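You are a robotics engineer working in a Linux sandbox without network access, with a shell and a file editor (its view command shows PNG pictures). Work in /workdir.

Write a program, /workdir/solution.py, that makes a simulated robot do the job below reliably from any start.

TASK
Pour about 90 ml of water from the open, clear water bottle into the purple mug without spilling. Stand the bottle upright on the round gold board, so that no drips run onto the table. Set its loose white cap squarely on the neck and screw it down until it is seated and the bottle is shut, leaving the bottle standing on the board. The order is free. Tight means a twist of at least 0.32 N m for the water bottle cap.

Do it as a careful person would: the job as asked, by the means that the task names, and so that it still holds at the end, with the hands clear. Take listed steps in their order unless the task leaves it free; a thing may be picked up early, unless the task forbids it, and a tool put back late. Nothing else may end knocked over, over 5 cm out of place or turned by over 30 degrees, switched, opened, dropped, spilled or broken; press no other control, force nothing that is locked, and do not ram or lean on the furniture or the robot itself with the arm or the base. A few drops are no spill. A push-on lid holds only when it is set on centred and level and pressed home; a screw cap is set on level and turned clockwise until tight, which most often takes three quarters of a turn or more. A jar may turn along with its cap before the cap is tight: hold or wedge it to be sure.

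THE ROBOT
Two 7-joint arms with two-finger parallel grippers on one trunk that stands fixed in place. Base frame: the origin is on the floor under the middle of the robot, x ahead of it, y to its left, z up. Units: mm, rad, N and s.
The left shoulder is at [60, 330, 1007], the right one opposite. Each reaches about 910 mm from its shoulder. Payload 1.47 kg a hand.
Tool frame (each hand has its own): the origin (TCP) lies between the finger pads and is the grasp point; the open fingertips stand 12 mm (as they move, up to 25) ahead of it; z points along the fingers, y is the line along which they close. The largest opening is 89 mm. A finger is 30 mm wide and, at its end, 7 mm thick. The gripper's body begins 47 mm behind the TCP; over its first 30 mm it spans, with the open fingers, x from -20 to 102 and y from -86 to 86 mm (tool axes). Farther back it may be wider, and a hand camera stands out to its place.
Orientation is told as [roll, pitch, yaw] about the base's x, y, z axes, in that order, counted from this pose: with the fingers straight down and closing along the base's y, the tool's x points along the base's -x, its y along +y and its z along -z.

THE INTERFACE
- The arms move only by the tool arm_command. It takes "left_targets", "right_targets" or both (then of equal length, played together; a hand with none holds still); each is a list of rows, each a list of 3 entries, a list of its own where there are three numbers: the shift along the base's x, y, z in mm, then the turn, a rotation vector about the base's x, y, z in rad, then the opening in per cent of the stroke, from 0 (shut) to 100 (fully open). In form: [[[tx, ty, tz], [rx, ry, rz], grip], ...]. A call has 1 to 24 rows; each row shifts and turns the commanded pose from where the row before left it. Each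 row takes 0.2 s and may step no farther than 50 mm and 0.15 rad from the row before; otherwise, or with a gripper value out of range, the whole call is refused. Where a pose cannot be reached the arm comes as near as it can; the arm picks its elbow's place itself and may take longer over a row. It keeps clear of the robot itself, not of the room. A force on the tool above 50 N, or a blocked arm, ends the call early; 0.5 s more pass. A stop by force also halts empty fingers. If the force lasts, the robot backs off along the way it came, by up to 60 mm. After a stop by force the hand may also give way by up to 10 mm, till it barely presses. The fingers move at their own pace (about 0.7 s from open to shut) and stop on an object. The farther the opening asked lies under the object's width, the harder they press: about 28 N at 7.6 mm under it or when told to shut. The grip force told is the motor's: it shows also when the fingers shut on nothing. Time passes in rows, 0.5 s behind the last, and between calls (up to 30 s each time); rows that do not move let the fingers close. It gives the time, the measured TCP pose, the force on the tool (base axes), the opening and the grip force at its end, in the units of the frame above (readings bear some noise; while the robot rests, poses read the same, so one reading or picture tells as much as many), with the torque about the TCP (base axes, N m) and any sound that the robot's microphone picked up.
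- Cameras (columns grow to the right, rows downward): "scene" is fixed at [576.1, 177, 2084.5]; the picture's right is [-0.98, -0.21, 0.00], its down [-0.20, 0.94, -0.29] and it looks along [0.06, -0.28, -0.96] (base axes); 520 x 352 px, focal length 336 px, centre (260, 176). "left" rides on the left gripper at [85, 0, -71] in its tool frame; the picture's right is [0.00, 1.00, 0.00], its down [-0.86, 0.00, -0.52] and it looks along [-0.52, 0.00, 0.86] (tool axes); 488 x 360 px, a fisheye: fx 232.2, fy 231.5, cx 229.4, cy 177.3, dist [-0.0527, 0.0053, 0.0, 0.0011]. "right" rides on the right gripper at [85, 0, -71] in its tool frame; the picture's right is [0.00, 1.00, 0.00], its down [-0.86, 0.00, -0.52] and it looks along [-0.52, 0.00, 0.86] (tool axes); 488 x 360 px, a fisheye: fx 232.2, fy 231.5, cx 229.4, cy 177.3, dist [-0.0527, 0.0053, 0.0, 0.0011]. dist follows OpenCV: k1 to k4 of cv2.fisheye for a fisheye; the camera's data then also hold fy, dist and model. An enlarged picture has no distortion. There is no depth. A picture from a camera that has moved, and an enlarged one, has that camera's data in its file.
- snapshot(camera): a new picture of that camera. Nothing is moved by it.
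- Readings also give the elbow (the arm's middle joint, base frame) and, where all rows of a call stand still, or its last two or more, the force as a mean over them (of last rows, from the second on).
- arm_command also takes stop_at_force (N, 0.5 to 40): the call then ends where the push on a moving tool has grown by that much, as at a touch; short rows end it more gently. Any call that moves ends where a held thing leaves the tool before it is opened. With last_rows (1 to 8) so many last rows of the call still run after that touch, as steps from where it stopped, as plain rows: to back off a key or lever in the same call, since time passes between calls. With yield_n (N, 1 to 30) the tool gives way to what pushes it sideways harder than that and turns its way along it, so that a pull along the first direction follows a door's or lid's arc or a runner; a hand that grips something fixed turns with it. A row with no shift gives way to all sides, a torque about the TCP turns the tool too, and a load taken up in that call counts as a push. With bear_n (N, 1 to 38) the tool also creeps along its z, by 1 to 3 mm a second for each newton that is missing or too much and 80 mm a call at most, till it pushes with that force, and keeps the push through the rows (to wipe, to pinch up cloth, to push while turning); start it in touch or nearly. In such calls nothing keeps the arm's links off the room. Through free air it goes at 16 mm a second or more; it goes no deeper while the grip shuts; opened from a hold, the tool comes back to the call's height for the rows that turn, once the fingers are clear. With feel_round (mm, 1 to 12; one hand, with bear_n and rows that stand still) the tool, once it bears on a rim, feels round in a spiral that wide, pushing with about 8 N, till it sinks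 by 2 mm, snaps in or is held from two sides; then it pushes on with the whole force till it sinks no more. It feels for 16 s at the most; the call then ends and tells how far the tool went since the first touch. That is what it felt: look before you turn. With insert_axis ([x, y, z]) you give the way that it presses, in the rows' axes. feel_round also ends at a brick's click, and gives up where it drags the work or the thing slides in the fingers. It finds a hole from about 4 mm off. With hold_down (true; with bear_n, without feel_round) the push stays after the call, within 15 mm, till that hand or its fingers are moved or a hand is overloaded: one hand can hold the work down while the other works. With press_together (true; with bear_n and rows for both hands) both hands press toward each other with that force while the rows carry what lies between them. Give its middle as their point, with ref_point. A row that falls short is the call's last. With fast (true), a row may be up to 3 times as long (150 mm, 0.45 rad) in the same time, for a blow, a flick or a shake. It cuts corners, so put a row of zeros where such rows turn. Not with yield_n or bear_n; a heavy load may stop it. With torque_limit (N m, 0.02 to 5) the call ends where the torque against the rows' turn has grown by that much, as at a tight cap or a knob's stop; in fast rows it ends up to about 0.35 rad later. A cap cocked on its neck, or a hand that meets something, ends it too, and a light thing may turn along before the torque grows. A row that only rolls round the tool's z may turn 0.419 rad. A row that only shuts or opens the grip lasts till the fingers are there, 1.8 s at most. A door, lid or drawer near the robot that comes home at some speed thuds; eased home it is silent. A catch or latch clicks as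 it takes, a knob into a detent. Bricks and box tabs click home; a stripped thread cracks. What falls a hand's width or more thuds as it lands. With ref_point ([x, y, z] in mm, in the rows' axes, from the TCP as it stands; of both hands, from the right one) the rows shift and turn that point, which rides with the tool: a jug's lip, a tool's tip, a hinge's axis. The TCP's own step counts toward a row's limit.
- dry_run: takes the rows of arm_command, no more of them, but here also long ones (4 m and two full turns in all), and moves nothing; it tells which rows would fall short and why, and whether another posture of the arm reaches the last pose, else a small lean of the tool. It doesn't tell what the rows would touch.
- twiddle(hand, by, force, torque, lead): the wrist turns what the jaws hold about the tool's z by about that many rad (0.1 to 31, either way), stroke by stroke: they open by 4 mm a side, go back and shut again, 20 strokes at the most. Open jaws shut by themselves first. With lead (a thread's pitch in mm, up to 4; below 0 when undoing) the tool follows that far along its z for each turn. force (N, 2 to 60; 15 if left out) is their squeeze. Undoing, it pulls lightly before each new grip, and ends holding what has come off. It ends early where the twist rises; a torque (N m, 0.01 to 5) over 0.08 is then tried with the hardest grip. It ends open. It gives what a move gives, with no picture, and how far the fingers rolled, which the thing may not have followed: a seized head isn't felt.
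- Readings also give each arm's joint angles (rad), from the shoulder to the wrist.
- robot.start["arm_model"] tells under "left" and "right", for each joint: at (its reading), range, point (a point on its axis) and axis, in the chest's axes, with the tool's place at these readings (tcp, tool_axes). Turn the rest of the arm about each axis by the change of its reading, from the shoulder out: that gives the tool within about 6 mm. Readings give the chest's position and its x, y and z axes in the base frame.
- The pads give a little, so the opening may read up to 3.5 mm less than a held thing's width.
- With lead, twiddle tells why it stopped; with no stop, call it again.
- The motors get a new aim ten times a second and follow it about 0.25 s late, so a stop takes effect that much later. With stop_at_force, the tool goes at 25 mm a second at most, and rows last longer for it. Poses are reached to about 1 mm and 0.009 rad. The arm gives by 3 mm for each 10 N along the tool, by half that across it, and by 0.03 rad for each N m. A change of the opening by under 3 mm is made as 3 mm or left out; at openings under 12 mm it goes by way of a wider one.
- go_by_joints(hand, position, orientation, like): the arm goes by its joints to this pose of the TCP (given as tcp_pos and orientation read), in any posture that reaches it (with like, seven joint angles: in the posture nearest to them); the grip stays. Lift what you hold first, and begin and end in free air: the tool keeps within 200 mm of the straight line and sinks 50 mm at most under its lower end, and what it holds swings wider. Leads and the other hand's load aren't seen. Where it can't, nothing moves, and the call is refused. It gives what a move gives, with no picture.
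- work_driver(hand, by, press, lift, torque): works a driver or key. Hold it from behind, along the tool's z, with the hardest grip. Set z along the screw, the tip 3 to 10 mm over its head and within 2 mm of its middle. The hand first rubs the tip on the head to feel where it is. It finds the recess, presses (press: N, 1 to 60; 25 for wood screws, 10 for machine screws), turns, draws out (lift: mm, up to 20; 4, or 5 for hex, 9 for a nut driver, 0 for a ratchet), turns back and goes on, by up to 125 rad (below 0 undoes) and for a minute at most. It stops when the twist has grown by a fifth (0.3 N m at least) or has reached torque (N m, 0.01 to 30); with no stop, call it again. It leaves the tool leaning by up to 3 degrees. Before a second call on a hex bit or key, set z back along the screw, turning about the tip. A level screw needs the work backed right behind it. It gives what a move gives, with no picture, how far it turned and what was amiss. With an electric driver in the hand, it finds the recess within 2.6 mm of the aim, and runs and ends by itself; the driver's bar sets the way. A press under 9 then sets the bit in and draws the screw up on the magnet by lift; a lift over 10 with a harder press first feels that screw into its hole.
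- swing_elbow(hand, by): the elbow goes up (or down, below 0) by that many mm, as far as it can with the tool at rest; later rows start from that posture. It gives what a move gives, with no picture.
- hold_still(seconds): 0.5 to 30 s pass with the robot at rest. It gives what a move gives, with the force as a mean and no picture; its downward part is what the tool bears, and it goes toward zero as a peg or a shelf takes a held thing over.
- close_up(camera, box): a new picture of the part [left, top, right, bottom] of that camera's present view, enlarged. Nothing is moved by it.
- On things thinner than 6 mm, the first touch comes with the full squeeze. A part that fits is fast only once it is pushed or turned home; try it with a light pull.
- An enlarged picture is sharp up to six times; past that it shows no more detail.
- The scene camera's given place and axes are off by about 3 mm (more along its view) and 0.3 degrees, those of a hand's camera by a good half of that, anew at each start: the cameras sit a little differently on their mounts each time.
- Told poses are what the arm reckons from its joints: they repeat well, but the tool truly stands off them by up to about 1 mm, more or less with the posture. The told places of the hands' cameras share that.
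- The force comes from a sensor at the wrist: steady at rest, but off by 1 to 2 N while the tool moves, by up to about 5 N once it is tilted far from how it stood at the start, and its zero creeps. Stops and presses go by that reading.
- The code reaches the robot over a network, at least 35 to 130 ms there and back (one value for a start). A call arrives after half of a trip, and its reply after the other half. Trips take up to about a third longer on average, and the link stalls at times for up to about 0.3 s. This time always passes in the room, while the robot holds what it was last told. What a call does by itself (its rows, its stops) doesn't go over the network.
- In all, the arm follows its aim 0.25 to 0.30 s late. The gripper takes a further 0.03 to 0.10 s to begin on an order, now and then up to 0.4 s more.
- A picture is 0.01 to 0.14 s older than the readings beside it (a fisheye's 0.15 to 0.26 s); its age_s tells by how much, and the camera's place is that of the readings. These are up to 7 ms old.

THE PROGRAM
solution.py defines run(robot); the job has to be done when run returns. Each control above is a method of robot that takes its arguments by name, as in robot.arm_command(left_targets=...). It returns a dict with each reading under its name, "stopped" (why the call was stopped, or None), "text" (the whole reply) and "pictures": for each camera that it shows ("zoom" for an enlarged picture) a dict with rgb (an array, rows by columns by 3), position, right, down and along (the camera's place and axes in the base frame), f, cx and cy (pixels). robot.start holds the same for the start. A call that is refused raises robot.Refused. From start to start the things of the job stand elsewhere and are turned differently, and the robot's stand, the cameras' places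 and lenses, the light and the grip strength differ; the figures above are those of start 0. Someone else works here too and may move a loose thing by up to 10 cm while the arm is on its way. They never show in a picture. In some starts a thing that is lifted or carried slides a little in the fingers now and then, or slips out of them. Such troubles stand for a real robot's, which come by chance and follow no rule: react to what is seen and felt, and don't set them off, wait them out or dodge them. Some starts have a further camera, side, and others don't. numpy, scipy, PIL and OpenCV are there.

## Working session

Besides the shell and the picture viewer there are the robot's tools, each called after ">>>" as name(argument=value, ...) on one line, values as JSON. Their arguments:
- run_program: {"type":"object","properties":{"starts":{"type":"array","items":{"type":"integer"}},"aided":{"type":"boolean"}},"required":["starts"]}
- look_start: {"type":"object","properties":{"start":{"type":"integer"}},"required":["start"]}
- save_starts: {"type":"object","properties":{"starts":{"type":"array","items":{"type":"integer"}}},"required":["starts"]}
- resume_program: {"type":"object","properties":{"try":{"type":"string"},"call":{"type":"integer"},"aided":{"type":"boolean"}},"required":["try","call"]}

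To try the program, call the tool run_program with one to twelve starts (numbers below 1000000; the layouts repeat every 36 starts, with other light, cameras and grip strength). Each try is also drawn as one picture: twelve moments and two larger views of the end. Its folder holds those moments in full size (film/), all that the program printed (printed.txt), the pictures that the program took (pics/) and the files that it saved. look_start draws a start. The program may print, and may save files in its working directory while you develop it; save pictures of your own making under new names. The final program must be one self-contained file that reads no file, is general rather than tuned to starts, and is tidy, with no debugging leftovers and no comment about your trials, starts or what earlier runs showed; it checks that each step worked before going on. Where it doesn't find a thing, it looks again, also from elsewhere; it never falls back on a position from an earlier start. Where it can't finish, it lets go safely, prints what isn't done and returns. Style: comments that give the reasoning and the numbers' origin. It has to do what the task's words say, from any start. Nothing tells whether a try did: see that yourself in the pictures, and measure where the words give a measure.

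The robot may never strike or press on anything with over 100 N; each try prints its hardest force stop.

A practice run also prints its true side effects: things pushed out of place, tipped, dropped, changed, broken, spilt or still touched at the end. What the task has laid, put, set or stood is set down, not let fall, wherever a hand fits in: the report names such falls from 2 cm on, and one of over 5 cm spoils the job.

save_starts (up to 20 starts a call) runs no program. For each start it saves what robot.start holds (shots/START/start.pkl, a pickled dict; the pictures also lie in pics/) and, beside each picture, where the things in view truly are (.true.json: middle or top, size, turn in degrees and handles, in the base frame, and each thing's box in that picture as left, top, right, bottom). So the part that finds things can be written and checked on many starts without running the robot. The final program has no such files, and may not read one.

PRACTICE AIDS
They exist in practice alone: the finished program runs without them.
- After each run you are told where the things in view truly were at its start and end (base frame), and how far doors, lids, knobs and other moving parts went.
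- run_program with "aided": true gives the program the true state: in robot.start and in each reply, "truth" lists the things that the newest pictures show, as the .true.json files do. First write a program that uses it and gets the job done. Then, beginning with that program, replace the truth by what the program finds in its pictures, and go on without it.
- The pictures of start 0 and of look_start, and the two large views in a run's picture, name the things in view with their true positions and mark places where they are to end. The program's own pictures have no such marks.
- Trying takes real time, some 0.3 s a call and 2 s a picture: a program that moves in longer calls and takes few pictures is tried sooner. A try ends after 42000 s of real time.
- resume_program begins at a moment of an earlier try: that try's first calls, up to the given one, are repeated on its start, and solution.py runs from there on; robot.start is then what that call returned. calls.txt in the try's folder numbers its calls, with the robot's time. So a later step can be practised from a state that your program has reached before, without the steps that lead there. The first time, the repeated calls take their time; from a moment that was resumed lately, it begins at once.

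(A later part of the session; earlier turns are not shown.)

View /workdir/dev/m1.png

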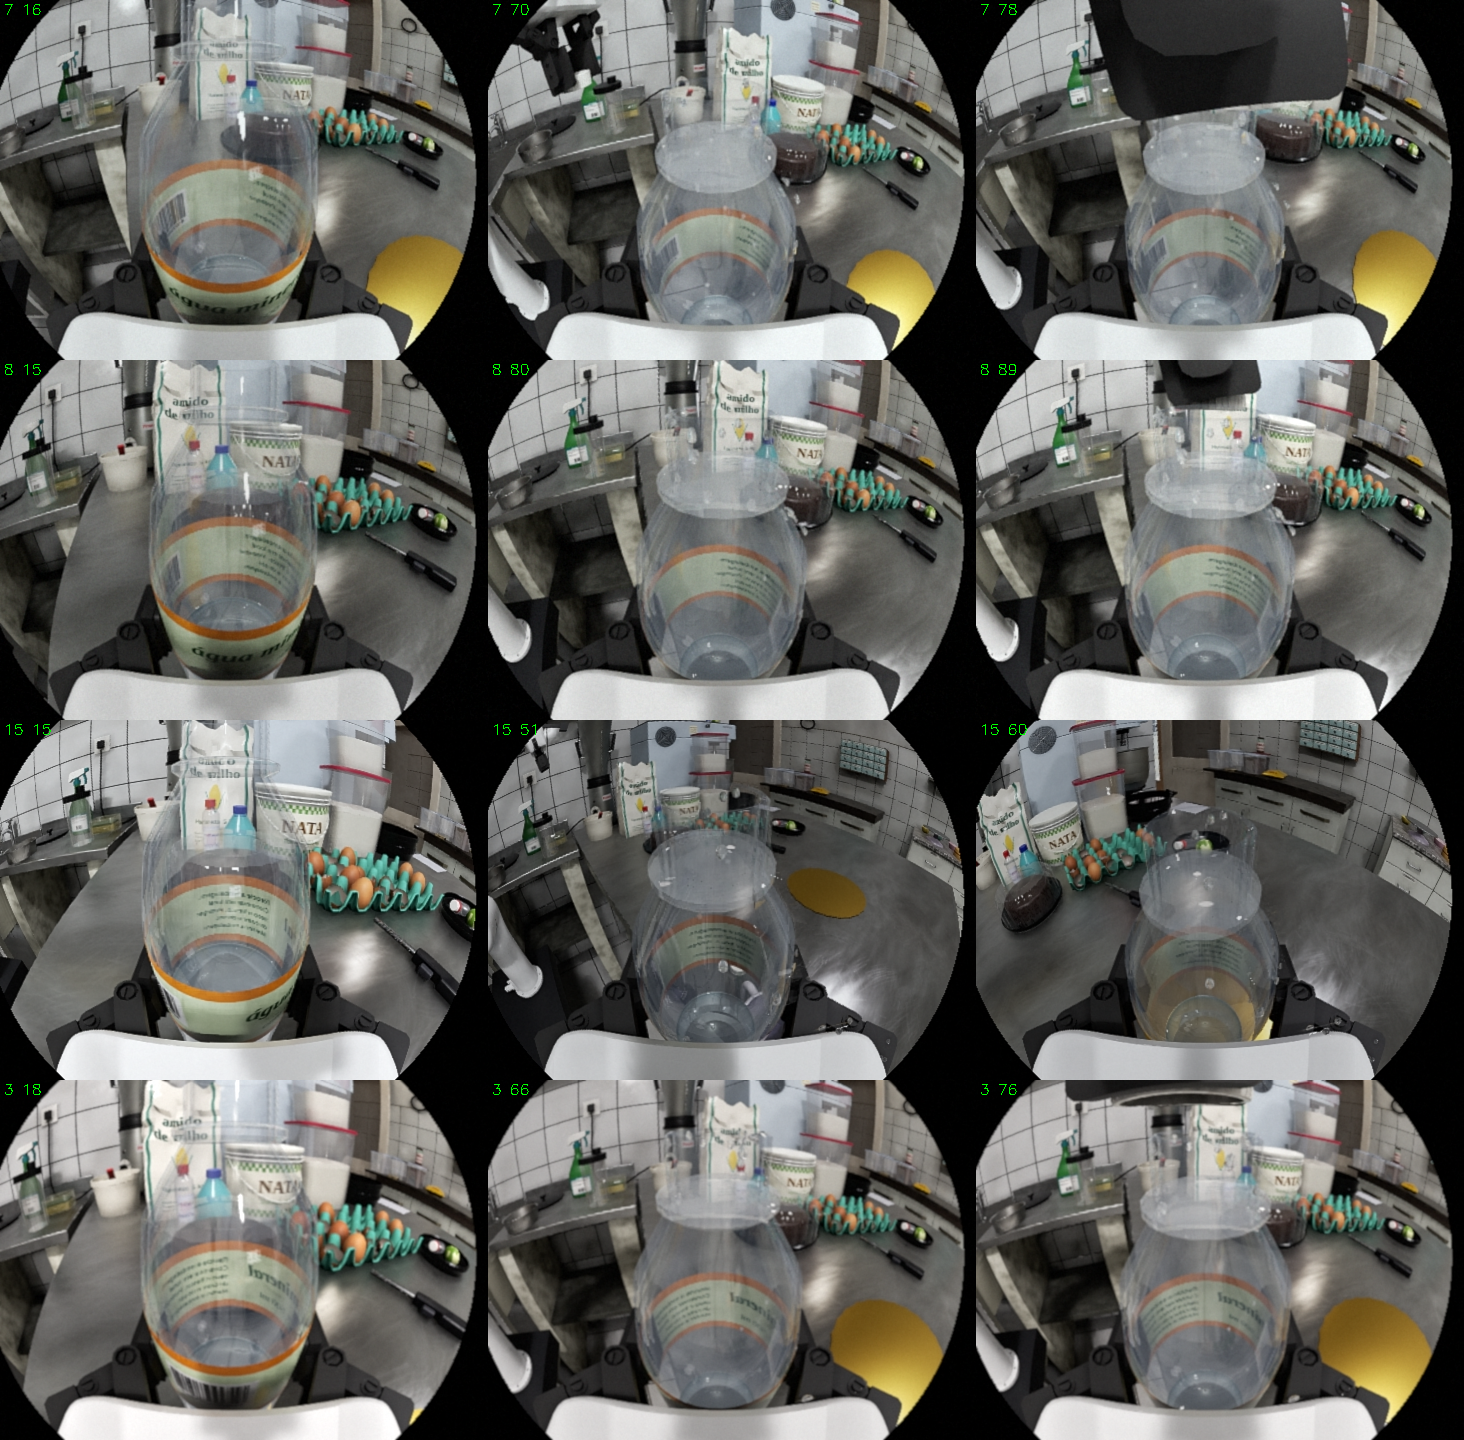

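```bash
cd /workdir && wc -l src/*.py && cat src/a_head.py src/b_see.py
```

```text
   61 src/a_head.py
  265 src/b_see.py
  156 src/c_arm.py
  530 src/d_job.py
 1012 total
"""Pour 90 ml from the bottle into the mug, cap the bottle, stand it on the board.

The right hand holds the bottle from the side throughout; the left hand brings the
cap. Things are found by matching their round edges in the pictures, and are looked
at again just before they are touched. Units: mm, rad, N, s, ml.
"""
import warnings

import cv2
import numpy as np
from scipy.spatial.transform import Rotation

UP = np.array([0.0, 0.0, 1.0])

# Sizes of the work place and of the things, as measured. Heights count from the foot.
TABLE = 900.0
BOARD_RADIUS, BOARD_THICK = 120.0, 3.0
MUG_HEIGHT, MUG_INNER, MUG_OUTER = 91.0, 34.6, 38.7
HANDLE_REACH, HANDLE_TOP = 77.0, 82.0
CAP_RADIUS, CAP_HEIGHT = 16.0, 14.0
BOTTLE_HEIGHT, NECK_RADIUS, LABEL_RADIUS = 211.5, 13.5, 32.5
BANDS = ((104.5, 109.0), (141.1, 145.5))  # the label's two orange bands, from and to
LABEL_MIDDLE = 125.0


class Trouble(Exception):
    """The job cannot go on as planned; the text tells why."""


# ---------------------------------------------------------------- geometry

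def unit(v):
    return np.asarray(v, float) / np.linalg.norm(v, axis=-1, keepdims=True)


def at(xy, z):
    return np.array([xy[0], xy[1], z], float)


def apart(a, b):
    """Distance as seen from above."""
    return float(np.hypot(a[0] - b[0], a[1] - b[1]))


def turned(vector):
    return Rotation.from_rotvec(vector).as_matrix()


def turn_of(matrix):
    return Rotation.from_matrix(matrix).as_rotvec()


def facing(yaw, pitch=0.0, roll=0.0):
    """Tool axes (columns): fingers along yaw, pitched down, then rolled to the right.

    With neither pitch nor roll the fingers lie level and the camera is on top.
    """
    level = np.array([[0.0, 0.0, 1.0], [0.0, -1.0, 0.0], [1.0, 0.0, 0.0]])
    return Rotation.from_euler("ZYX", [yaw, pitch, roll]).as_matrix() @ level


# ---------------------------------------------------------------- pictures

# Every place of the table that either arm can reach, in cells of 4 mm.
CELL = 4.0
PLAN = np.stack(np.meshgrid(np.arange(240, 1040, CELL), np.arange(-700, 540, CELL)), -1)


class View:
    """A picture with its camera, split into the colour measures that tell things apart."""

    def __init__(self, picture, position=None):
        self.picture = picture
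        self.position = np.array(picture["position"]) if position is None else position
        self.axes = np.array([picture[k] for k in ("right", "down", "along")])
        rgb = cv2.GaussianBlur(picture["rgb"].astype(np.float32), (0, 0), 0.7)
        self.height, self.width = rgb.shape[:2]
        # The room is mostly steel and white, so its median hue is the camera's cast.
        some = rgb[::4, ::4].reshape(-1, 3)
        some = some[(some.min(1) > 35) & (some.max(1) < 240)]
        if len(some) > 100:
            rgb /= np.clip(np.median(some / some[:, 1:2], 0), 0.8, 1.25)
        r, g, b = cv2.split(rgb)
        total = r + g + b + 40  # the constant keeps the grain of dark parts from counting
        self.light = np.log(g + 15)
        self.orange = (1.5 * r - g - 0.5 * b) / total
        self.yellow = (np.minimum(r, g) - b) / total
        self.purple = np.minimum(b - g, b - r + 2 * (r - g)) / total
        self.colour = (rgb.max(2) - rgb.min(2)) / total

    def project(self, points):
        """Pixel places of base-frame points; far off the picture for points behind it."""
        p = self.picture
        x, y, z = np.moveaxis((points - self.position) @ self.axes.T, -1, 0)
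        if p.get("model") == "fisheye":
            off = np.hypot(x, y) + 1e-9
            t = np.arctan2(off, z)
            scale = t * np.polyval([*p["dist"][::-1], 1.0], t * t) / off
        else:
            scale = 1 / np.maximum(z, 1e-6)
        scale = np.where(z > 1, scale, 1e3)
        return np.stack([p["cx"] + p["f"] * x * scale,
                         p["cy"] + p.get("fy", p["f"]) * y * scale], -1)

    def sample(self, measure, points):
        """A measure's values at base-frame points; NaN outside the picture."""
        uv = np.clip(self.project(points) - 0.5, -9, 9999).astype(np.float32)
        uv = uv.reshape(len(points), -1, 2)
        return cv2.remap(measure, uv, None, cv2.INTER_LINEAR,
                         borderValue=np.nan).reshape(points.shape[:-1])

    def plan(self, measure, z, shift=0.0):
        """A measure laid onto the level plane at height z."""
        return self.sample(measure, np.dstack([PLAN + shift, np.full(PLAN.shape[:2], z)]))

    def grain(self, point):
        """The size of a pixel at a point."""
        return np.linalg.norm(point - self.position) / self.picture["f"]

    def shows(self, point, margin=8):
        u, v = self.project(point)
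        return margin < u < self.width - margin and margin < v < self.height - margin


def ring_mean(plan, inner, outer):
    """At each cell, the plan's mean over a ring around it."""
    n = int(outer / CELL) + 1
    radius = CELL * np.hypot(*np.mgrid[-n:n + 1, -n:n + 1])
    kernel = ((radius >= inner) & (radius <= outer)).astype(np.float32)
    return cv2.filter2D(plan, -1, kernel / kernel.sum(), borderType=cv2.BORDER_REPLICATE)


def board_map(view):
    """High where a yellow disc of the board's size ends all round."""
    yellow = np.clip(np.nan_to_num(view.plan(view.yellow, TABLE + BOARD_THICK)) / 0.12, 0, 1)
    return (ring_mean(yellow, 0, BOARD_RADIUS)
            - ring_mean(yellow, BOARD_RADIUS + 4, BOARD_RADIUS + 30))


def mug_map(view):
    """High where a purple disc lies inside a lighter ring at the height of the rim."""
    z = TABLE + MUG_HEIGHT
    purple = ring_mean(np.nan_to_num(view.plan(view.purple, z)), 0, 28)
    light = np.nan_to_num(view.plan(view.light, z), nan=3.0)
    rim = ring_mean(light, MUG_INNER, MUG_OUTER) - ring_mean(light, 0, 30)
    return np.clip(purple / 0.1, 0, 1) * np.clip(rim, 0, 1.5)


def bottle_map(view):
    """High where two orange bands face the camera with no orange between them.

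    The clear bottle itself hardly shows; eggs and the board are orange all through.
    """
    toward = np.arctan2(*np.moveaxis(view.position[:2] - PLAN, -1, 0)[::-1])
    scores = []
    for angle in (-0.9, -0.45, 0.0, 0.45, 0.9):
        shift = LABEL_RADIUS * np.dstack([np.cos(toward + angle), np.sin(toward + angle)])
        low, high, lower_field, upper_field = (
            view.plan(view.orange, TABLE + h, shift)
            for h in (np.mean(BANDS[0]), np.mean(BANDS[1]), 117.0, 133.0))
        contrast = np.minimum(low, high) - np.maximum(lower_field, upper_field)
        scores.append(np.clip(np.nan_to_num(contrast) / 0.15, -0.5, 1))
    return np.mean(scores, 0)


def cap_map(view):
    """High where a colourless spot of the cap's size is lighter than all around it.

    Two of the eight sides may fail: there the camera sees the cap's own wall.
    """
    z = TABLE + CAP_HEIGHT
    top = ring_mean(np.nan_to_num(view.plan(view.light, z)), 0, 12)
    around = [view.plan(view.light, z, (CAP_RADIUS + 6) * np.array([np.cos(a), np.sin(a)]))
              for a in np.arange(8) * np.pi / 4]
    contrast = np.sort(np.nan_to_num(top - np.array(around)), 0)[2]
    colour = ring_mean(np.nan_to_num(view.plan(view.colour, z)), 0, 12)
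    return np.clip(contrast, 0, 0.6) * (colour < 0.06)


def peaks(score, least, count):
    """The best few places of a map that score at least so much."""
    score, found = score.copy(), []
    while len(found) < count and score.max() >= least:
        found.append(PLAN.reshape(-1, 2)[score.argmax()])
        score[np.linalg.norm(PLAN - found[-1], axis=-1) < 35] = -1
    return found


def climb(score, start, span, step):
    """The parameters with the best score, by ever finer grids round the 20 best so far.

    score(trials, step) rates many trials at once. It is told the grid's step, so that
    it can look for edges loosely at first and sharply at the end.
    """
    best, span, step = (np.array(v, float) for v in ([start], span, step))
    for _ in range(6):
        ticks = [s * np.arange(-n, n + 1) for s, n in zip(step, np.ceil(span / step - 0.01))]
        trials = best[:, None] + np.stack(np.meshgrid(*ticks), -1).reshape(-1, len(step))
        trials = np.unique(trials.reshape(-1, len(step)).round(6), axis=0)
        scores = score(trials, step[0])
        best, span, step = trials[np.argsort(-scores)[:20]], np.minimum(span, step / 2), step / 2
    return best[0], float(scores.max())


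def edge_rises(view, measure, points, across, full):
    """How a measure rises across an outline, point by point: near 1 if by far more than `full`."""
    rise = view.sample(measure, points + across) - view.sample(measure, points - across)
    rise = np.nan_to_num(rise)
    return rise / np.hypot(rise, full)


def circle(count, first=0.0, last=2 * np.pi):
    angles = first + (np.arange(count) + 0.5) / count * (last - first)
    return np.stack([np.cos(angles), np.sin(angles), 0 * angles], -1)


def fit_circle(view, guess, span, radius, rate):
    """The middle of a level circle, and how well it matches by rate(points, outward)."""
    ring, finest = circle(60), max(0.7, 1.5 * view.grain(guess))

    def score(trials, step):
        middles = np.c_[trials, np.full(len(trials), guess[2])][:, None]
        return rate(middles + radius * ring, ring * max(step, finest)).mean(-1)

    xy, quality = climb(score, guess[:2], [span, span], [2, 2])
    return at(xy, guess[2]), quality


def fit_rim(view, guess, span):
    """The middle of the mug's rim, which is white round the purple inside."""
    rim, quality = fit_circle(view, at(guess, TABLE + MUG_HEIGHT), span, MUG_INNER,
                              lambda points, outward: edge_rises(view, view.light, points, outward, 0.6))
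    inside = view.sample(view.purple, rim + 25 * circle(30)[None])
    return rim, quality * (np.mean(inside > 0.03) > 0.4)


def water_line(view, rim):
    """The height at which the mug's far wall turns from purple to the water's grey, or None.

    Drops on the wall are grey, too, so each height counts by its more purple part.
    """
    far = np.arctan2(*(rim - view.position)[1::-1])
    heights = np.arange(-4, 75, 0.25)
    wall = at(rim, TABLE) + MUG_INNER * circle(40, far - 0.55, far + 0.55) + heights[:, None, None] * UP
    purple = np.percentile(np.nan_to_num(view.sample(view.purple, wall)), 65, axis=1)
    rise = np.correlate(purple, np.repeat([-1, 1], 12) / 12, "valid") / np.median(purple[-60:])
    return heights[rise.argmax() + 12] if rise.max() > 0.15 else None


def fit_cap(view, guess, span, floor=TABLE):
    """The middle of the lying cap's top, which is mostly lighter than its wall and the table.

    Against the steel's glare it is the darker one, so a stretch of the outline counts
    that way round too, if for a little less.
    """
    def rate(points, outward):
        rises = edge_rises(view, view.light, points, -outward, 0.12).reshape(len(points), -1, 5).mean(-1)
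        return np.maximum(rises, -0.7 * rises)

    return fit_circle(view, at(guess, floor + CAP_HEIGHT), span, CAP_RADIUS - 0.3, rate)


def fit_fingers(view, pos, rot, gap):
    """By how much the open fingers seem shifted (tool axes): the error of the camera's place.

    Four edges of each black finger stand out: the pad's front and lower edge, and the
    front and outer edge of the finger's flank, which is 7 mm thick.
    """
    x, y, z = 14.6, gap / 2 + 0.4, 10.0
    edges = [((12, y, z), (-12, y, z), (0, 0, 2)), ((-x, y, z - 3), (-x, y, -22), (-2, 0, 0)),
             ((x, y + 1, z), (x, y + 6, z), (0.6, 0, 0.8)), ((x, y + 7.1, z - 2), (x, y + 7.1, -3), (0, 1, 0))]
    points = np.concatenate([np.linspace(a, b, 8) for a, b, _ in edges])
    across = np.repeat([outward for _, _, outward in edges], 8, 0)
    points, across = (np.r_[v, v * [1, -1, 1]] for v in (points, across))

    def score(trials, step):
        return edge_rises(view, view.light, pos + (points + trials[:, None]) @ rot.T,
                          across @ rot.T * max(step, 0.6), 0.8).mean(-1)

    return climb(score, [0, 0, 0], [7.5] * 3, [1.5] * 3)


def label_share(view, middles, axes, step, gap=None):
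    """How well the label's orange bands match, for many middles and axes of the bottle.

    The far side shows through the clear wall; the flanks are too foreshortened to use.
    Between fingers at a gap the thin wall goes oval (1.1 mm of it is each pad's give),
    and the gripper's body hides the lower band's near side.
    """
    near = view.position - middles
    near = unit(near - axes * (near * axes).sum(-1, keepdims=True))
    frames = np.stack([near, np.cross(axes, near), axes], 1)
    arcs = np.r_[circle(15, -1.2, 1.2), circle(11, np.pi - 1.0, np.pi + 1.0)]
    arcs *= [LABEL_RADIUS + 0.6, gap / 2 + 1.1, 0] if gap else LABEL_RADIUS
    points = np.concatenate([arcs + UP * (h - LABEL_MIDDLE) for band in BANDS for h in band])
    across = np.repeat([1, -1, 1, -1], len(arcs))[:, None] * UP
    if gap:
        seen = (points[:, 2] > 0) | (points[:, 0] < 0)
        points, across = points[seen], across[seen]
    across = across * np.clip(max(step, 1.5 * view.grain(middles[0])), 1.0, 2.2)
    return edge_rises(view, view.orange, middles[:, None] + points @ frames, across @ frames, 0.12).mean(-1)


def fit_standing(view, guess, span, floor=TABLE):
    """The foot of the standing bottle."""
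    def score(trials, step):
        middles = np.c_[trials, np.full(len(trials), floor + LABEL_MIDDLE)]
        return label_share(view, middles, np.tile(UP, (len(trials), 1)), step)

    xy, quality = climb(score, guess[:2], [span, span], [2, 2])
    return at(xy, floor), quality


def swung(angle):
    """The tool's x axis, turned about the line along which the fingers close."""
    return np.stack([np.cos(angle), 0 * angle, np.sin(angle)], -1)


def fit_held_bottle(view, pos, rot, gap, guess, span):
    """How the bottle sits in the hand: its label's middle (tool x, y, z) and its swing."""
    def score(trials, step):
        return label_share(view, pos + trials[:, :3] @ rot.T, swung(trials[:, 3]) @ rot.T, step, gap)

    return climb(score, guess, span, [2, 2, 2, 0.04])
```

```bash
cd /workdir && cat src/c_arm.py
```

```text
# ---------------------------------------------------------------- the robot

# Roll, pitch and yaw are told from the pose with the fingers down and tool x to the rear.
ZERO_POSE = np.diag([-1.0, 1.0, -1.0])

# Joint angles that name the two postures. With level fingers the wrist is turned over,
# as its sixth joint would else hang 76 mm under the tool's axis and touch the table.
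# The left arm's joints count the other way round, and both hands come from the right.
FROM_ABOVE = np.array([0.0, -0.3, 0.0, 1.5, 0.0, 1.7, 0.0])
FROM_SIDE = {"right": np.array([0.2, -0.5, -0.1, 2.5, 2.0, 0.8, -2.1]),
             "left": np.array([0.0, -0.5, 0.1, 2.5, -2.0, 0.8, 2.1])}

CAMERA = np.array([85.0, 0.0, -71.0])  # a hand camera's drawn place in the tool frame

# The hand's outline in the tool frame: fingers, their links, the camera, then the wrist.
HAND = np.array(
    [(x, y, 15) for x in (-15, 15) for y in (-50, 0, 50)]
    + [(x, y, z) for x in (-20, 20) for y in (-86, -45, 0, 45, 86) for z in (-47, -77)]
    + [(x, y, z) for x in (60, 102) for y in (-20, 20) for z in (-47, -77)]
    + [(x, y, z) for x, y, _ in 52 * circle(12) for z in range(-100, -321, -30)], float)


def room_for_hand(pos, rot, rim):
    """The gap between the hand and the mug, whichever way its handle points."""
    points = pos + HAND @ rot.T
    out, high = np.linalg.norm(points[:, :2] - rim[:2], axis=1), points[:, 2] - TABLE
    return min(np.maximum(out - MUG_OUTER, high - MUG_HEIGHT).min(),
               np.maximum(out - HANDLE_REACH, high - HANDLE_TOP).min())


def hand_pose(reading, side):
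    angles = reading[side + "_orientation"]
    return (np.array(reading[side + "_tcp_pos"], float),
            Rotation.from_euler("xyz", angles).as_matrix() @ ZERO_POSE)


class Rig:
    """The robot's calls, its newest readings, and the pictures since it last moved."""

    def __init__(self, robot):
        self.robot, self.reading, self.views = robot, robot.start, {}
        self.mounts = {side: self.find_mount(side) for side in ("left", "right")}

    def find_mount(self, side):
        """A hand camera's true place in the tool frame, from where it sees its own fingers."""
        pos, rot = hand_pose(self.reading, side)
        view = View(self.reading["pictures"][side], pos + rot @ CAMERA)
        shift, quality = fit_fingers(view, pos, rot, self.reading[side + "_finger_gap"])
        return CAMERA - shift * (quality > 0.45)

    def act(self, name, **arguments):
        self.views = {}
        self.reading = getattr(self.robot, name)(**arguments)
        return self.reading

    def look(self, camera):
        if camera not in self.views:
            position = None
            if camera in self.mounts:
                pos, rot = hand_pose(self.reading, camera)
                position = pos + rot @ self.mounts[camera]
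            self.views[camera] = View(self.robot.snapshot(camera=camera)["pictures"][camera], position)
        return self.views[camera]

    def look_closely(self, camera, point, radius):
        """An enlarged view of so much around a point, or the whole view if there is none."""
        view = self.look(camera)
        if not view.shows(point):
            return view
        (u, v), half = view.project(point), max(radius / view.grain(point), 30)
        box = np.clip([u - half, v - half, u + half, v + half], 0, [view.width, view.height] * 2)
        reply = self.robot.close_up(camera=camera, box=[int(b) for b in box])
        close = View(reply["pictures"]["zoom"], view.position)
        # Toward a fisheye's edge the straightened picture grows wide and coarse.
        return close if close.grain(point) < view.grain(point) else view


class Arm:
    def __init__(self, rig, side):
        self.rig, self.side, self.opening = rig, side, 100
        start = rig.reading
        self.shoulder = (np.array(start["chest position"])
                         + np.array(start["arm_model"][side]["point"][0]) @ start["chest axes"])

    def read(self, name):
        return np.array(self.rig.reading[f"{self.side}_{name}"], float)

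    @property
    def pos(self):
        return hand_pose(self.rig.reading, self.side)[0]

    @property
    def rot(self):
        return hand_pose(self.rig.reading, self.side)[1]

    @property
    def gap(self):
        return float(self.read("finger_gap"))

    def bearing(self, point):
        return float(np.arctan2(point[1] - self.shoulder[1], point[0] - self.shoulder[0]))

    def rows(self, poses, step, turn):
        """Rows that run straight from pose to pose, in steps no larger than given."""
        pos, rot, rows = self.pos, self.rot, []
        for next_pos, next_rot in poses:
            shift, spin = next_pos - pos, turn_of(next_rot @ rot.T)
            n = int(max(1, np.ceil(np.linalg.norm(shift) / step), np.ceil(np.linalg.norm(spin) / turn)))
            rows += [[(shift / n).tolist(), (spin / n).tolist(), self.opening]] * n
            pos, rot = next_pos, next_rot
        return rows

    def command(self, rows, **options):
        """Runs rows; returns why they were stopped, if they were."""
        for first in range(0, len(rows), 24):
            reply = self.rig.act("arm_command", **{self.side + "_targets": rows[first:first + 24]}, **options)
            if reply["stopped"]:
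                return reply["stopped"]
        return None

    def reaches(self, *poses):
        reply = self.rig.robot.dry_run(**{self.side + "_targets": self.rows(poses, 4000, 4)})
        return not any("fall short" in key for key in reply)

    def move(self, *poses, step=35, turn=0.12):
        """Goes through free air by way of these poses, and makes sure that it got there."""
        stopped = self.command(self.rows(poses, step, turn))
        if stopped:
            raise Trouble(f"the {self.side} arm was stopped: {stopped}")
        pos, rot = poses[-1]
        if np.linalg.norm(self.pos - pos) > 8 or np.linalg.norm(turn_of(rot @ self.rot.T)) > 0.06:
            raise Trouble(f"the {self.side} arm does not reach {pos.round()}")

    def shift(self, by, step=35):
        self.move((self.pos + by, self.rot), step=step)

    def touch(self, pos, rot, force):
        """Goes toward a pose at touching speed; tells whether it met something."""
        return self.command(self.rows([(pos, rot)], 4, 0.05), stop_at_force=force) is not None

    def change_posture(self, pos, rot, like):
        with warnings.catch_warnings():
            warnings.simplefilter("ignore")  # level fingers are at the angles' pole, which does no harm
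            angles = Rotation.from_matrix(rot @ ZERO_POSE).as_euler("xyz")
        self.rig.act("go_by_joints", hand=self.side, position=pos.tolist(),
                     orientation=angles.tolist(), like=like.tolist())

    def grip(self, opening):
        self.opening = opening
        self.command([[[0, 0, 0], [0, 0, 0], opening]])

    def load(self):
        self.rig.act("hold_still", seconds=1)
        return -self.read("mean force")[2]
```

```bash
cd /workdir && sed -n 1,290p src/d_job.py
```

```text
# ---------------------------------------------------------------- the job

WANTED = 90.0
# The mug, measured with known amounts: the water line as water_line sees it lies 3.7 mm
# high for none, and rises 1 mm for each 3.36 ml.
LINE_ZERO, ML_PER_MM = 3.7, 3.36
EMPTY_WEIGHT = 0.34
# What the bottle can hold at a tilt in degrees, reckoned from its shape.
TILTS = np.arange(72, 99, 2)
HOLDS = np.array([425, 408, 388, 364, 330, 291, 248, 205, 161, 120, 82, 49, 25, 10])
# The stream dwindles long before that: after a 6 s pour of so many ml, so many more remain.
POURS, LAGS = [0, 10, 20, 45], [25, 37, 42, 45]

# Openings in per cent of 89 mm. Both grips lie over 7.6 mm under the thing's width, for
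# the full squeeze; 60 % leaves 10 mm on either side of the cap, and 50 % leaves 6 mm.
BOTTLE_GRIP, CAP_GRIP, CAP_OPEN, CAP_LOOSE = 55, 25, 60, 50
# The bottle is taken 40 mm under its shoulder and 4 mm behind the tool point, so that it
# may slide a good way before it comes loose or its label leaves the camera's view.
GRIP_HEIGHT, GRIP_DEPTH = 110.0, 4.0
GOOD_HOLD = np.array([LABEL_MIDDLE - GRIP_HEIGHT, 0, -GRIP_DEPTH, 0])
# Nearly shut, the fingertips stand 23 mm ahead of the tool point and 15 mm to its sides.
TIP_AHEAD, TIP_HALF = 23.0, 15.0
# The twist asked for is 0.32 N m; a third more covers the error of the wrist's sensor.
TWIST, THREAD_PITCH = 0.42, 2.7

# Heights of the tool point: a carried bottle clears the mug by 40 mm, and an empty hand
# clears the standing bottle by 10 mm.
CARRY = TABLE + MUG_HEIGHT + GRIP_HEIGHT + 40
OVER_ALL = TABLE + BOTTLE_HEIGHT + 62

# Points of the bottle, from the label's middle: x up its axis, y to the hand's right.
FOOT = np.array([-LABEL_MIDDLE, 0, 0])
MOUTH = np.array([BOTTLE_HEIGHT - LABEL_MIDDLE, 0, 0])
LIP = MOUTH + [0, NECK_RADIUS, 0]

# Poses high over the table. At the first of each an arm is out of the other's way; the
# others give its camera a different view, with the steel's glare lying elsewhere.
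OUTLOOKS = {
    "right": [(at((480, -430), 1260), facing(0.6, 0.3)), (at((600, -200), 1260), facing(0.8, 0.3)),
              (at((560, -450), 1260), facing(0.15, 0.5))],
    "left": [(at((340, 470), 1290), facing(0.0, 1.3)), (at((520, 180), 1260), facing(-0.5, 0.8)),
             (at((560, 0), 1230), facing(-0.8, 0.8))]}

# Where the bottle's mouth is held for capping: the left hand reaches it straight from
# above, and the right wrist stays higher than the mug.
CAPPING = at((505, 110), TABLE + 40 + BOTTLE_HEIGHT)
# Where the bottle waits while the cap is fetched, and the cap while the bottle is brought.
BOTTLE_WAITS, CAP_WAITS = (540, -480), at((430, 290), CAPPING[2] + 60)


class Job:
    def __init__(self, robot):
        self.rig = Rig(robot)
        self.left, self.right = Arm(self.rig, "left"), Arm(self.rig, "right")
        self.holder = None      # the arm that has the bottle
        self.has_cap = False
        self.content = None     # what the bottle is thought to hold
        self.poured, self.tight, self.on_board = 0.0, False, False

    # ---- finding things

    def search(self, name, arm, spot):
        """Calls spot(cameras) where the arm is, then from each outlook, till it finds."""
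        for outlook in [None] + OUTLOOKS[arm.side]:
            if outlook:
                arm.move(outlook)
            place = spot((arm.side, "scene"))
            if place is not None:
                return place
        raise Trouble(f"the {name} is not to be seen")

    def spot_round(self, cameras, chart, least, fit, z, radius, sure):
        """Checks the best places of a map in enlarged pictures; None if none holds up."""
        charts = {camera: chart(self.rig.look(camera)) for camera in cameras}
        for guess in peaks(sum(charts.values()), least, 4):
            near = np.linalg.norm(PLAN - guess, axis=-1) < 20
            for camera in cameras:
                if charts[camera][near].max() >= least / 2:
                    place, quality = fit(self.rig.look_closely(camera, at(guess, z), radius), guess, 24)
                    if quality > sure:
                        return place
        return None

    def spot_mug(self, cameras):
        return self.spot_round(cameras, mug_map, 0.4, fit_rim, TABLE + MUG_HEIGHT, 70, 0.6)

    def spot_cap(self, cameras):
        return self.spot_round(cameras, cap_map, 0.25, fit_cap, TABLE + CAP_HEIGHT, 50, 0.75)

    def spot_bottle(self, cameras):
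        return self.spot_round(cameras, bottle_map, 0.4, fit_standing, TABLE + LABEL_MIDDLE, 80, 0.35)

    def spot_board(self, cameras):
        found = peaks(sum(board_map(self.rig.look(camera)) for camera in cameras), 0.7, 1)
        return at(found[0], TABLE + BOARD_THICK) if found else None

    def survey(self):
        self.left.change_posture(*OUTLOOKS["left"][0], FROM_ABOVE)
        self.right.change_posture(*OUTLOOKS["right"][0], FROM_SIDE["right"])
        self.board = self.search("board", self.right, self.spot_board)
        self.rim = self.search("mug", self.right, self.spot_mug)
        self.cap = self.search("cap", self.right, self.spot_cap)
        self.foot = self.search("bottle", self.right, self.spot_bottle)

    # ---- holding the bottle

    def floor_at(self, place):
        return TABLE + BOARD_THICK * (apart(place, self.board) < BOARD_RADIUS)

    def side_yaws(self, arm, foot):
        """Directions from which a level hand clears the mug at this place, best first.

        The fingers point about 0.45 rad left of the line from the shoulder, which keeps
        the wrist bent and away from the pose in which two of its axes fall together.
        """
        for offset in (0.45, 0.6, 0.3, 0.75, 0.15, 0.9, 1.05, 0.0, -0.15):
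            yaw = arm.bearing(foot) + offset
            rot = facing(yaw)
            if all(room_for_hand(foot + UP * GRIP_HEIGHT - back * rot[:, 2], rot, self.rim) > 12
                   for back in (0, 55, 110)):
                yield yaw

    def grasp_way(self, foot, yaw):
        """The poses of the first look, of the second look, and of the grip."""
        rot = facing(yaw)
        middle, ahead = foot + UP * GRIP_HEIGHT, rot[:, 2]
        return [(at(middle - 190 * ahead, OVER_ALL), rot), (middle - 110 * ahead, rot),
                (middle + GRIP_DEPTH * ahead, rot)]

    def grasp_yaw(self, arm, foot):
        """The best direction for taking or standing the bottle at a place; None if out of reach."""
        for yaw in self.side_yaws(arm, foot):
            way = self.grasp_way(foot, yaw)
            pos, rot = way[-1]
            if arm.reaches(*way, (pos + 30 * UP + 8 * rot[:, 2], rot)):
                return yaw
        return None

    def bottle_is_there(self, arm):
        foot, quality = fit_standing(self.rig.look(arm.side), self.foot, 20, self.floor_at(self.foot))
        if quality > 0.25:
            self.foot = foot
        return quality > 0.25

    def see_bottle_in_hand(self, arm, guess, span):
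        return fit_held_bottle(self.rig.look(arm.side), arm.pos, arm.rot, arm.gap, guess, span)

    def grasp_bottle(self, arm, yaw):
        """Takes the bottle, looking twice on the way. False if it is no longer there."""
        arm.opening = 100
        for stage in (0, 1):
            arm.move(self.grasp_way(self.foot, yaw)[stage])
            if not self.bottle_is_there(arm):
                arm.move(self.grasp_way(self.foot, yaw)[0])
                return False
        way = self.grasp_way(self.foot, yaw)
        arm.move(*way[1:], step=20)
        tare = arm.load()
        arm.grip(BOTTLE_GRIP)
        seen, quality = self.see_bottle_in_hand(arm, GOOD_HOLD, [4, 2, 10, 0.04])
        if not 51 < arm.gap < 68 or quality < 0.35:
            arm.grip(100)
            arm.move(way[1], way[0])
            return False
        # The bottle still stands upright and the fingers have centred it, so all but its
        # depth is known; what the camera tells beyond that is the camera's own error.
        self.hold = np.array([self.foot[2] + LABEL_MIDDLE - arm.pos[2], 0, seen[2], 0])
        self.bias, self.holder = seen - self.hold, arm
        arm.shift(25 * UP, step=10)
        if self.content is None:
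            # The weight is good to 50 ml or so. Erring high makes the first pour too small.
            self.content = (arm.load() - tare - EMPTY_WEIGHT) / 0.00981 + 25
        return True

    def check_hold(self):
        """Measures anew how the bottle sits in the fingers, as it may have slid."""
        seen, quality = self.see_bottle_in_hand(self.holder, self.hold + self.bias, [16, 0, 12, 0.2])
        if quality < 0.2:
            raise Trouble("the bottle is not to be seen in the hand")
        self.hold = seen - self.bias

    def in_hand(self, point):
        return self.hold[:3] + turned([0, -self.hold[3], 0]) @ point

    def place_of(self, point):
        return self.holder.pos + self.holder.rot @ self.in_hand(point)

    def carrying(self, point, place, axes):
        """The hand's pose that brings a point of the bottle to a place, with these axes."""
        rot = axes @ turned([0, self.hold[3], 0])
        return place - rot @ self.in_hand(point), rot

    def within_lift(self, place):
        """A place drawn toward the shoulder: stretched out farther, the arm cannot lift high."""
        shoulder = self.holder.shoulder
        return place + unit(at(shoulder - place, 0)) * max(0, apart(place, shoulder) - 820)

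    def lift_bottle(self):
        """Raises the bottle over the mug's height, and only then sets it upright."""
        arm = self.holder
        yaw = np.arctan2(*arm.rot[1::-1, 2])
        pos = at(self.within_lift(arm.pos), max(arm.pos[2], CARRY))
        arm.move((pos, arm.rot), (pos, facing(yaw) @ turned([0, self.hold[3], 0])))

    def carry_to(self, place, yaw):
        self.lift_bottle()
        pos, rot = self.carrying(FOOT, at(place, TABLE), facing(yaw))
        self.holder.move((self.within_lift(at(pos, CARRY)), rot))
        self.check_hold()

    def set_bottle_down(self, foot, yaw):
        """Lowers the bottle by feel, lets go and draws the hand back."""
        arm, axes = self.holder, facing(yaw)
        arm.move(self.carrying(FOOT, foot + 25 * UP, axes), step=20)
        self.check_hold()
        arm.move(self.carrying(FOOT, foot + 8 * UP, axes), step=10)
        # The table takes over the bottle's weight, which is under 3.5 N.
        if not arm.touch(*self.carrying(FOOT, foot - 10 * UP, axes), 3):
            raise Trouble("the bottle finds nothing to stand on")
        self.foot = at(self.place_of(FOOT), foot[2])
        arm.grip(100)
        self.holder = None
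        way = self.grasp_way(self.foot, yaw)
        arm.move(way[1], step=20)
        stands = self.bottle_is_there(arm)
        arm.move(way[0])
        if not stands:
            raise Trouble("the bottle does not stand where it was set down")

    def handover_places(self):
        """Places for the right hand to take over the bottle, the nearest to both arms first.

        Between the things of the job there is table for certain, and no clutter. The
        bottle must stand either wholly on the board or wholly beside it.
        """
        places = [self.foot + a * (self.cap - self.foot) + b * (self.board - self.foot)
                  for a in np.arange(0, 1, 0.08) for b in np.arange(0, 1.01 - a, 0.08)]
        places = [at(p, self.floor_at(p)) for p in places if apart(p, self.cap) > 85
                  and apart(p, self.rim) > 160 and abs(apart(p, self.board) - BOARD_RADIUS) > 45]
        return sorted(places, key=lambda p: max(apart(p, arm.shoulder) for arm in (self.left, self.right)))

    def bring_bottle_nearer(self):
        """The left hand moves a bottle that the right hand cannot take where it stands."""
        left, right = self.left, self.right
        right.move(OUTLOOKS["right"][0])
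        places = [p for p in self.handover_places()[:12] if self.grasp_yaw(right, p) is not None]
        ready = (at((500, 330), 1270), facing(0.45))
        left.change_posture(*ready, FROM_SIDE["left"])
        yaw = self.grasp_yaw(left, self.foot)
        goal = next(((p, y) for p in places if (y := self.grasp_yaw(left, p)) is not None), None)
        if yaw is None or goal is None:
            raise Trouble("the bottle is out of reach")
        if self.grasp_bottle(left, yaw):
            self.carry_to(*goal)
            self.set_bottle_down(*goal)
        left.move(ready)
        left.change_posture(*OUTLOOKS["left"][0], FROM_ABOVE)

    def take_bottle(self):
        for _ in range(5):
            yaw = self.grasp_yaw(self.right, self.foot)
            if yaw is None:
                self.bring_bottle_nearer()
            elif self.grasp_bottle(self.right, yaw):
                return
            self.foot = self.search("bottle", self.right, self.spot_bottle)
        raise Trouble("the bottle could not be taken")

    def hold_is_poor(self):
        """Past 14 mm or 7 degrees, one more slide could bring the neck against the camera."""
        slid = np.abs(self.hold - GOOD_HOLD)
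        return max(slid[0], slid[2]) > 14 or slid[3] > 0.12

    def renew_hold(self):
        self.stand_on_board()
        self.take_bottle()

    # ---- pouring

    def pouring(self, yaw, tilt):
        """The pose for a tilt in degrees, with the lip low over the mug.

        The lip stays 14 mm short of the middle, as the stream leaves it forward. Its
        heights keep the bottle's shoulder 5 mm clear of the rim and of the handle.
        """
        height = np.interp(tilt, [60, 70, 76, 80, 85, 90, 95], [80, 48, 34, 26, 19, 14, 11])
        lip = self.rim + height * UP - 14 * facing(yaw)[:, 1]
        return self.carrying(LIP, lip, facing(yaw, 0, np.radians(tilt)))

    def peering(self, yaw):
```

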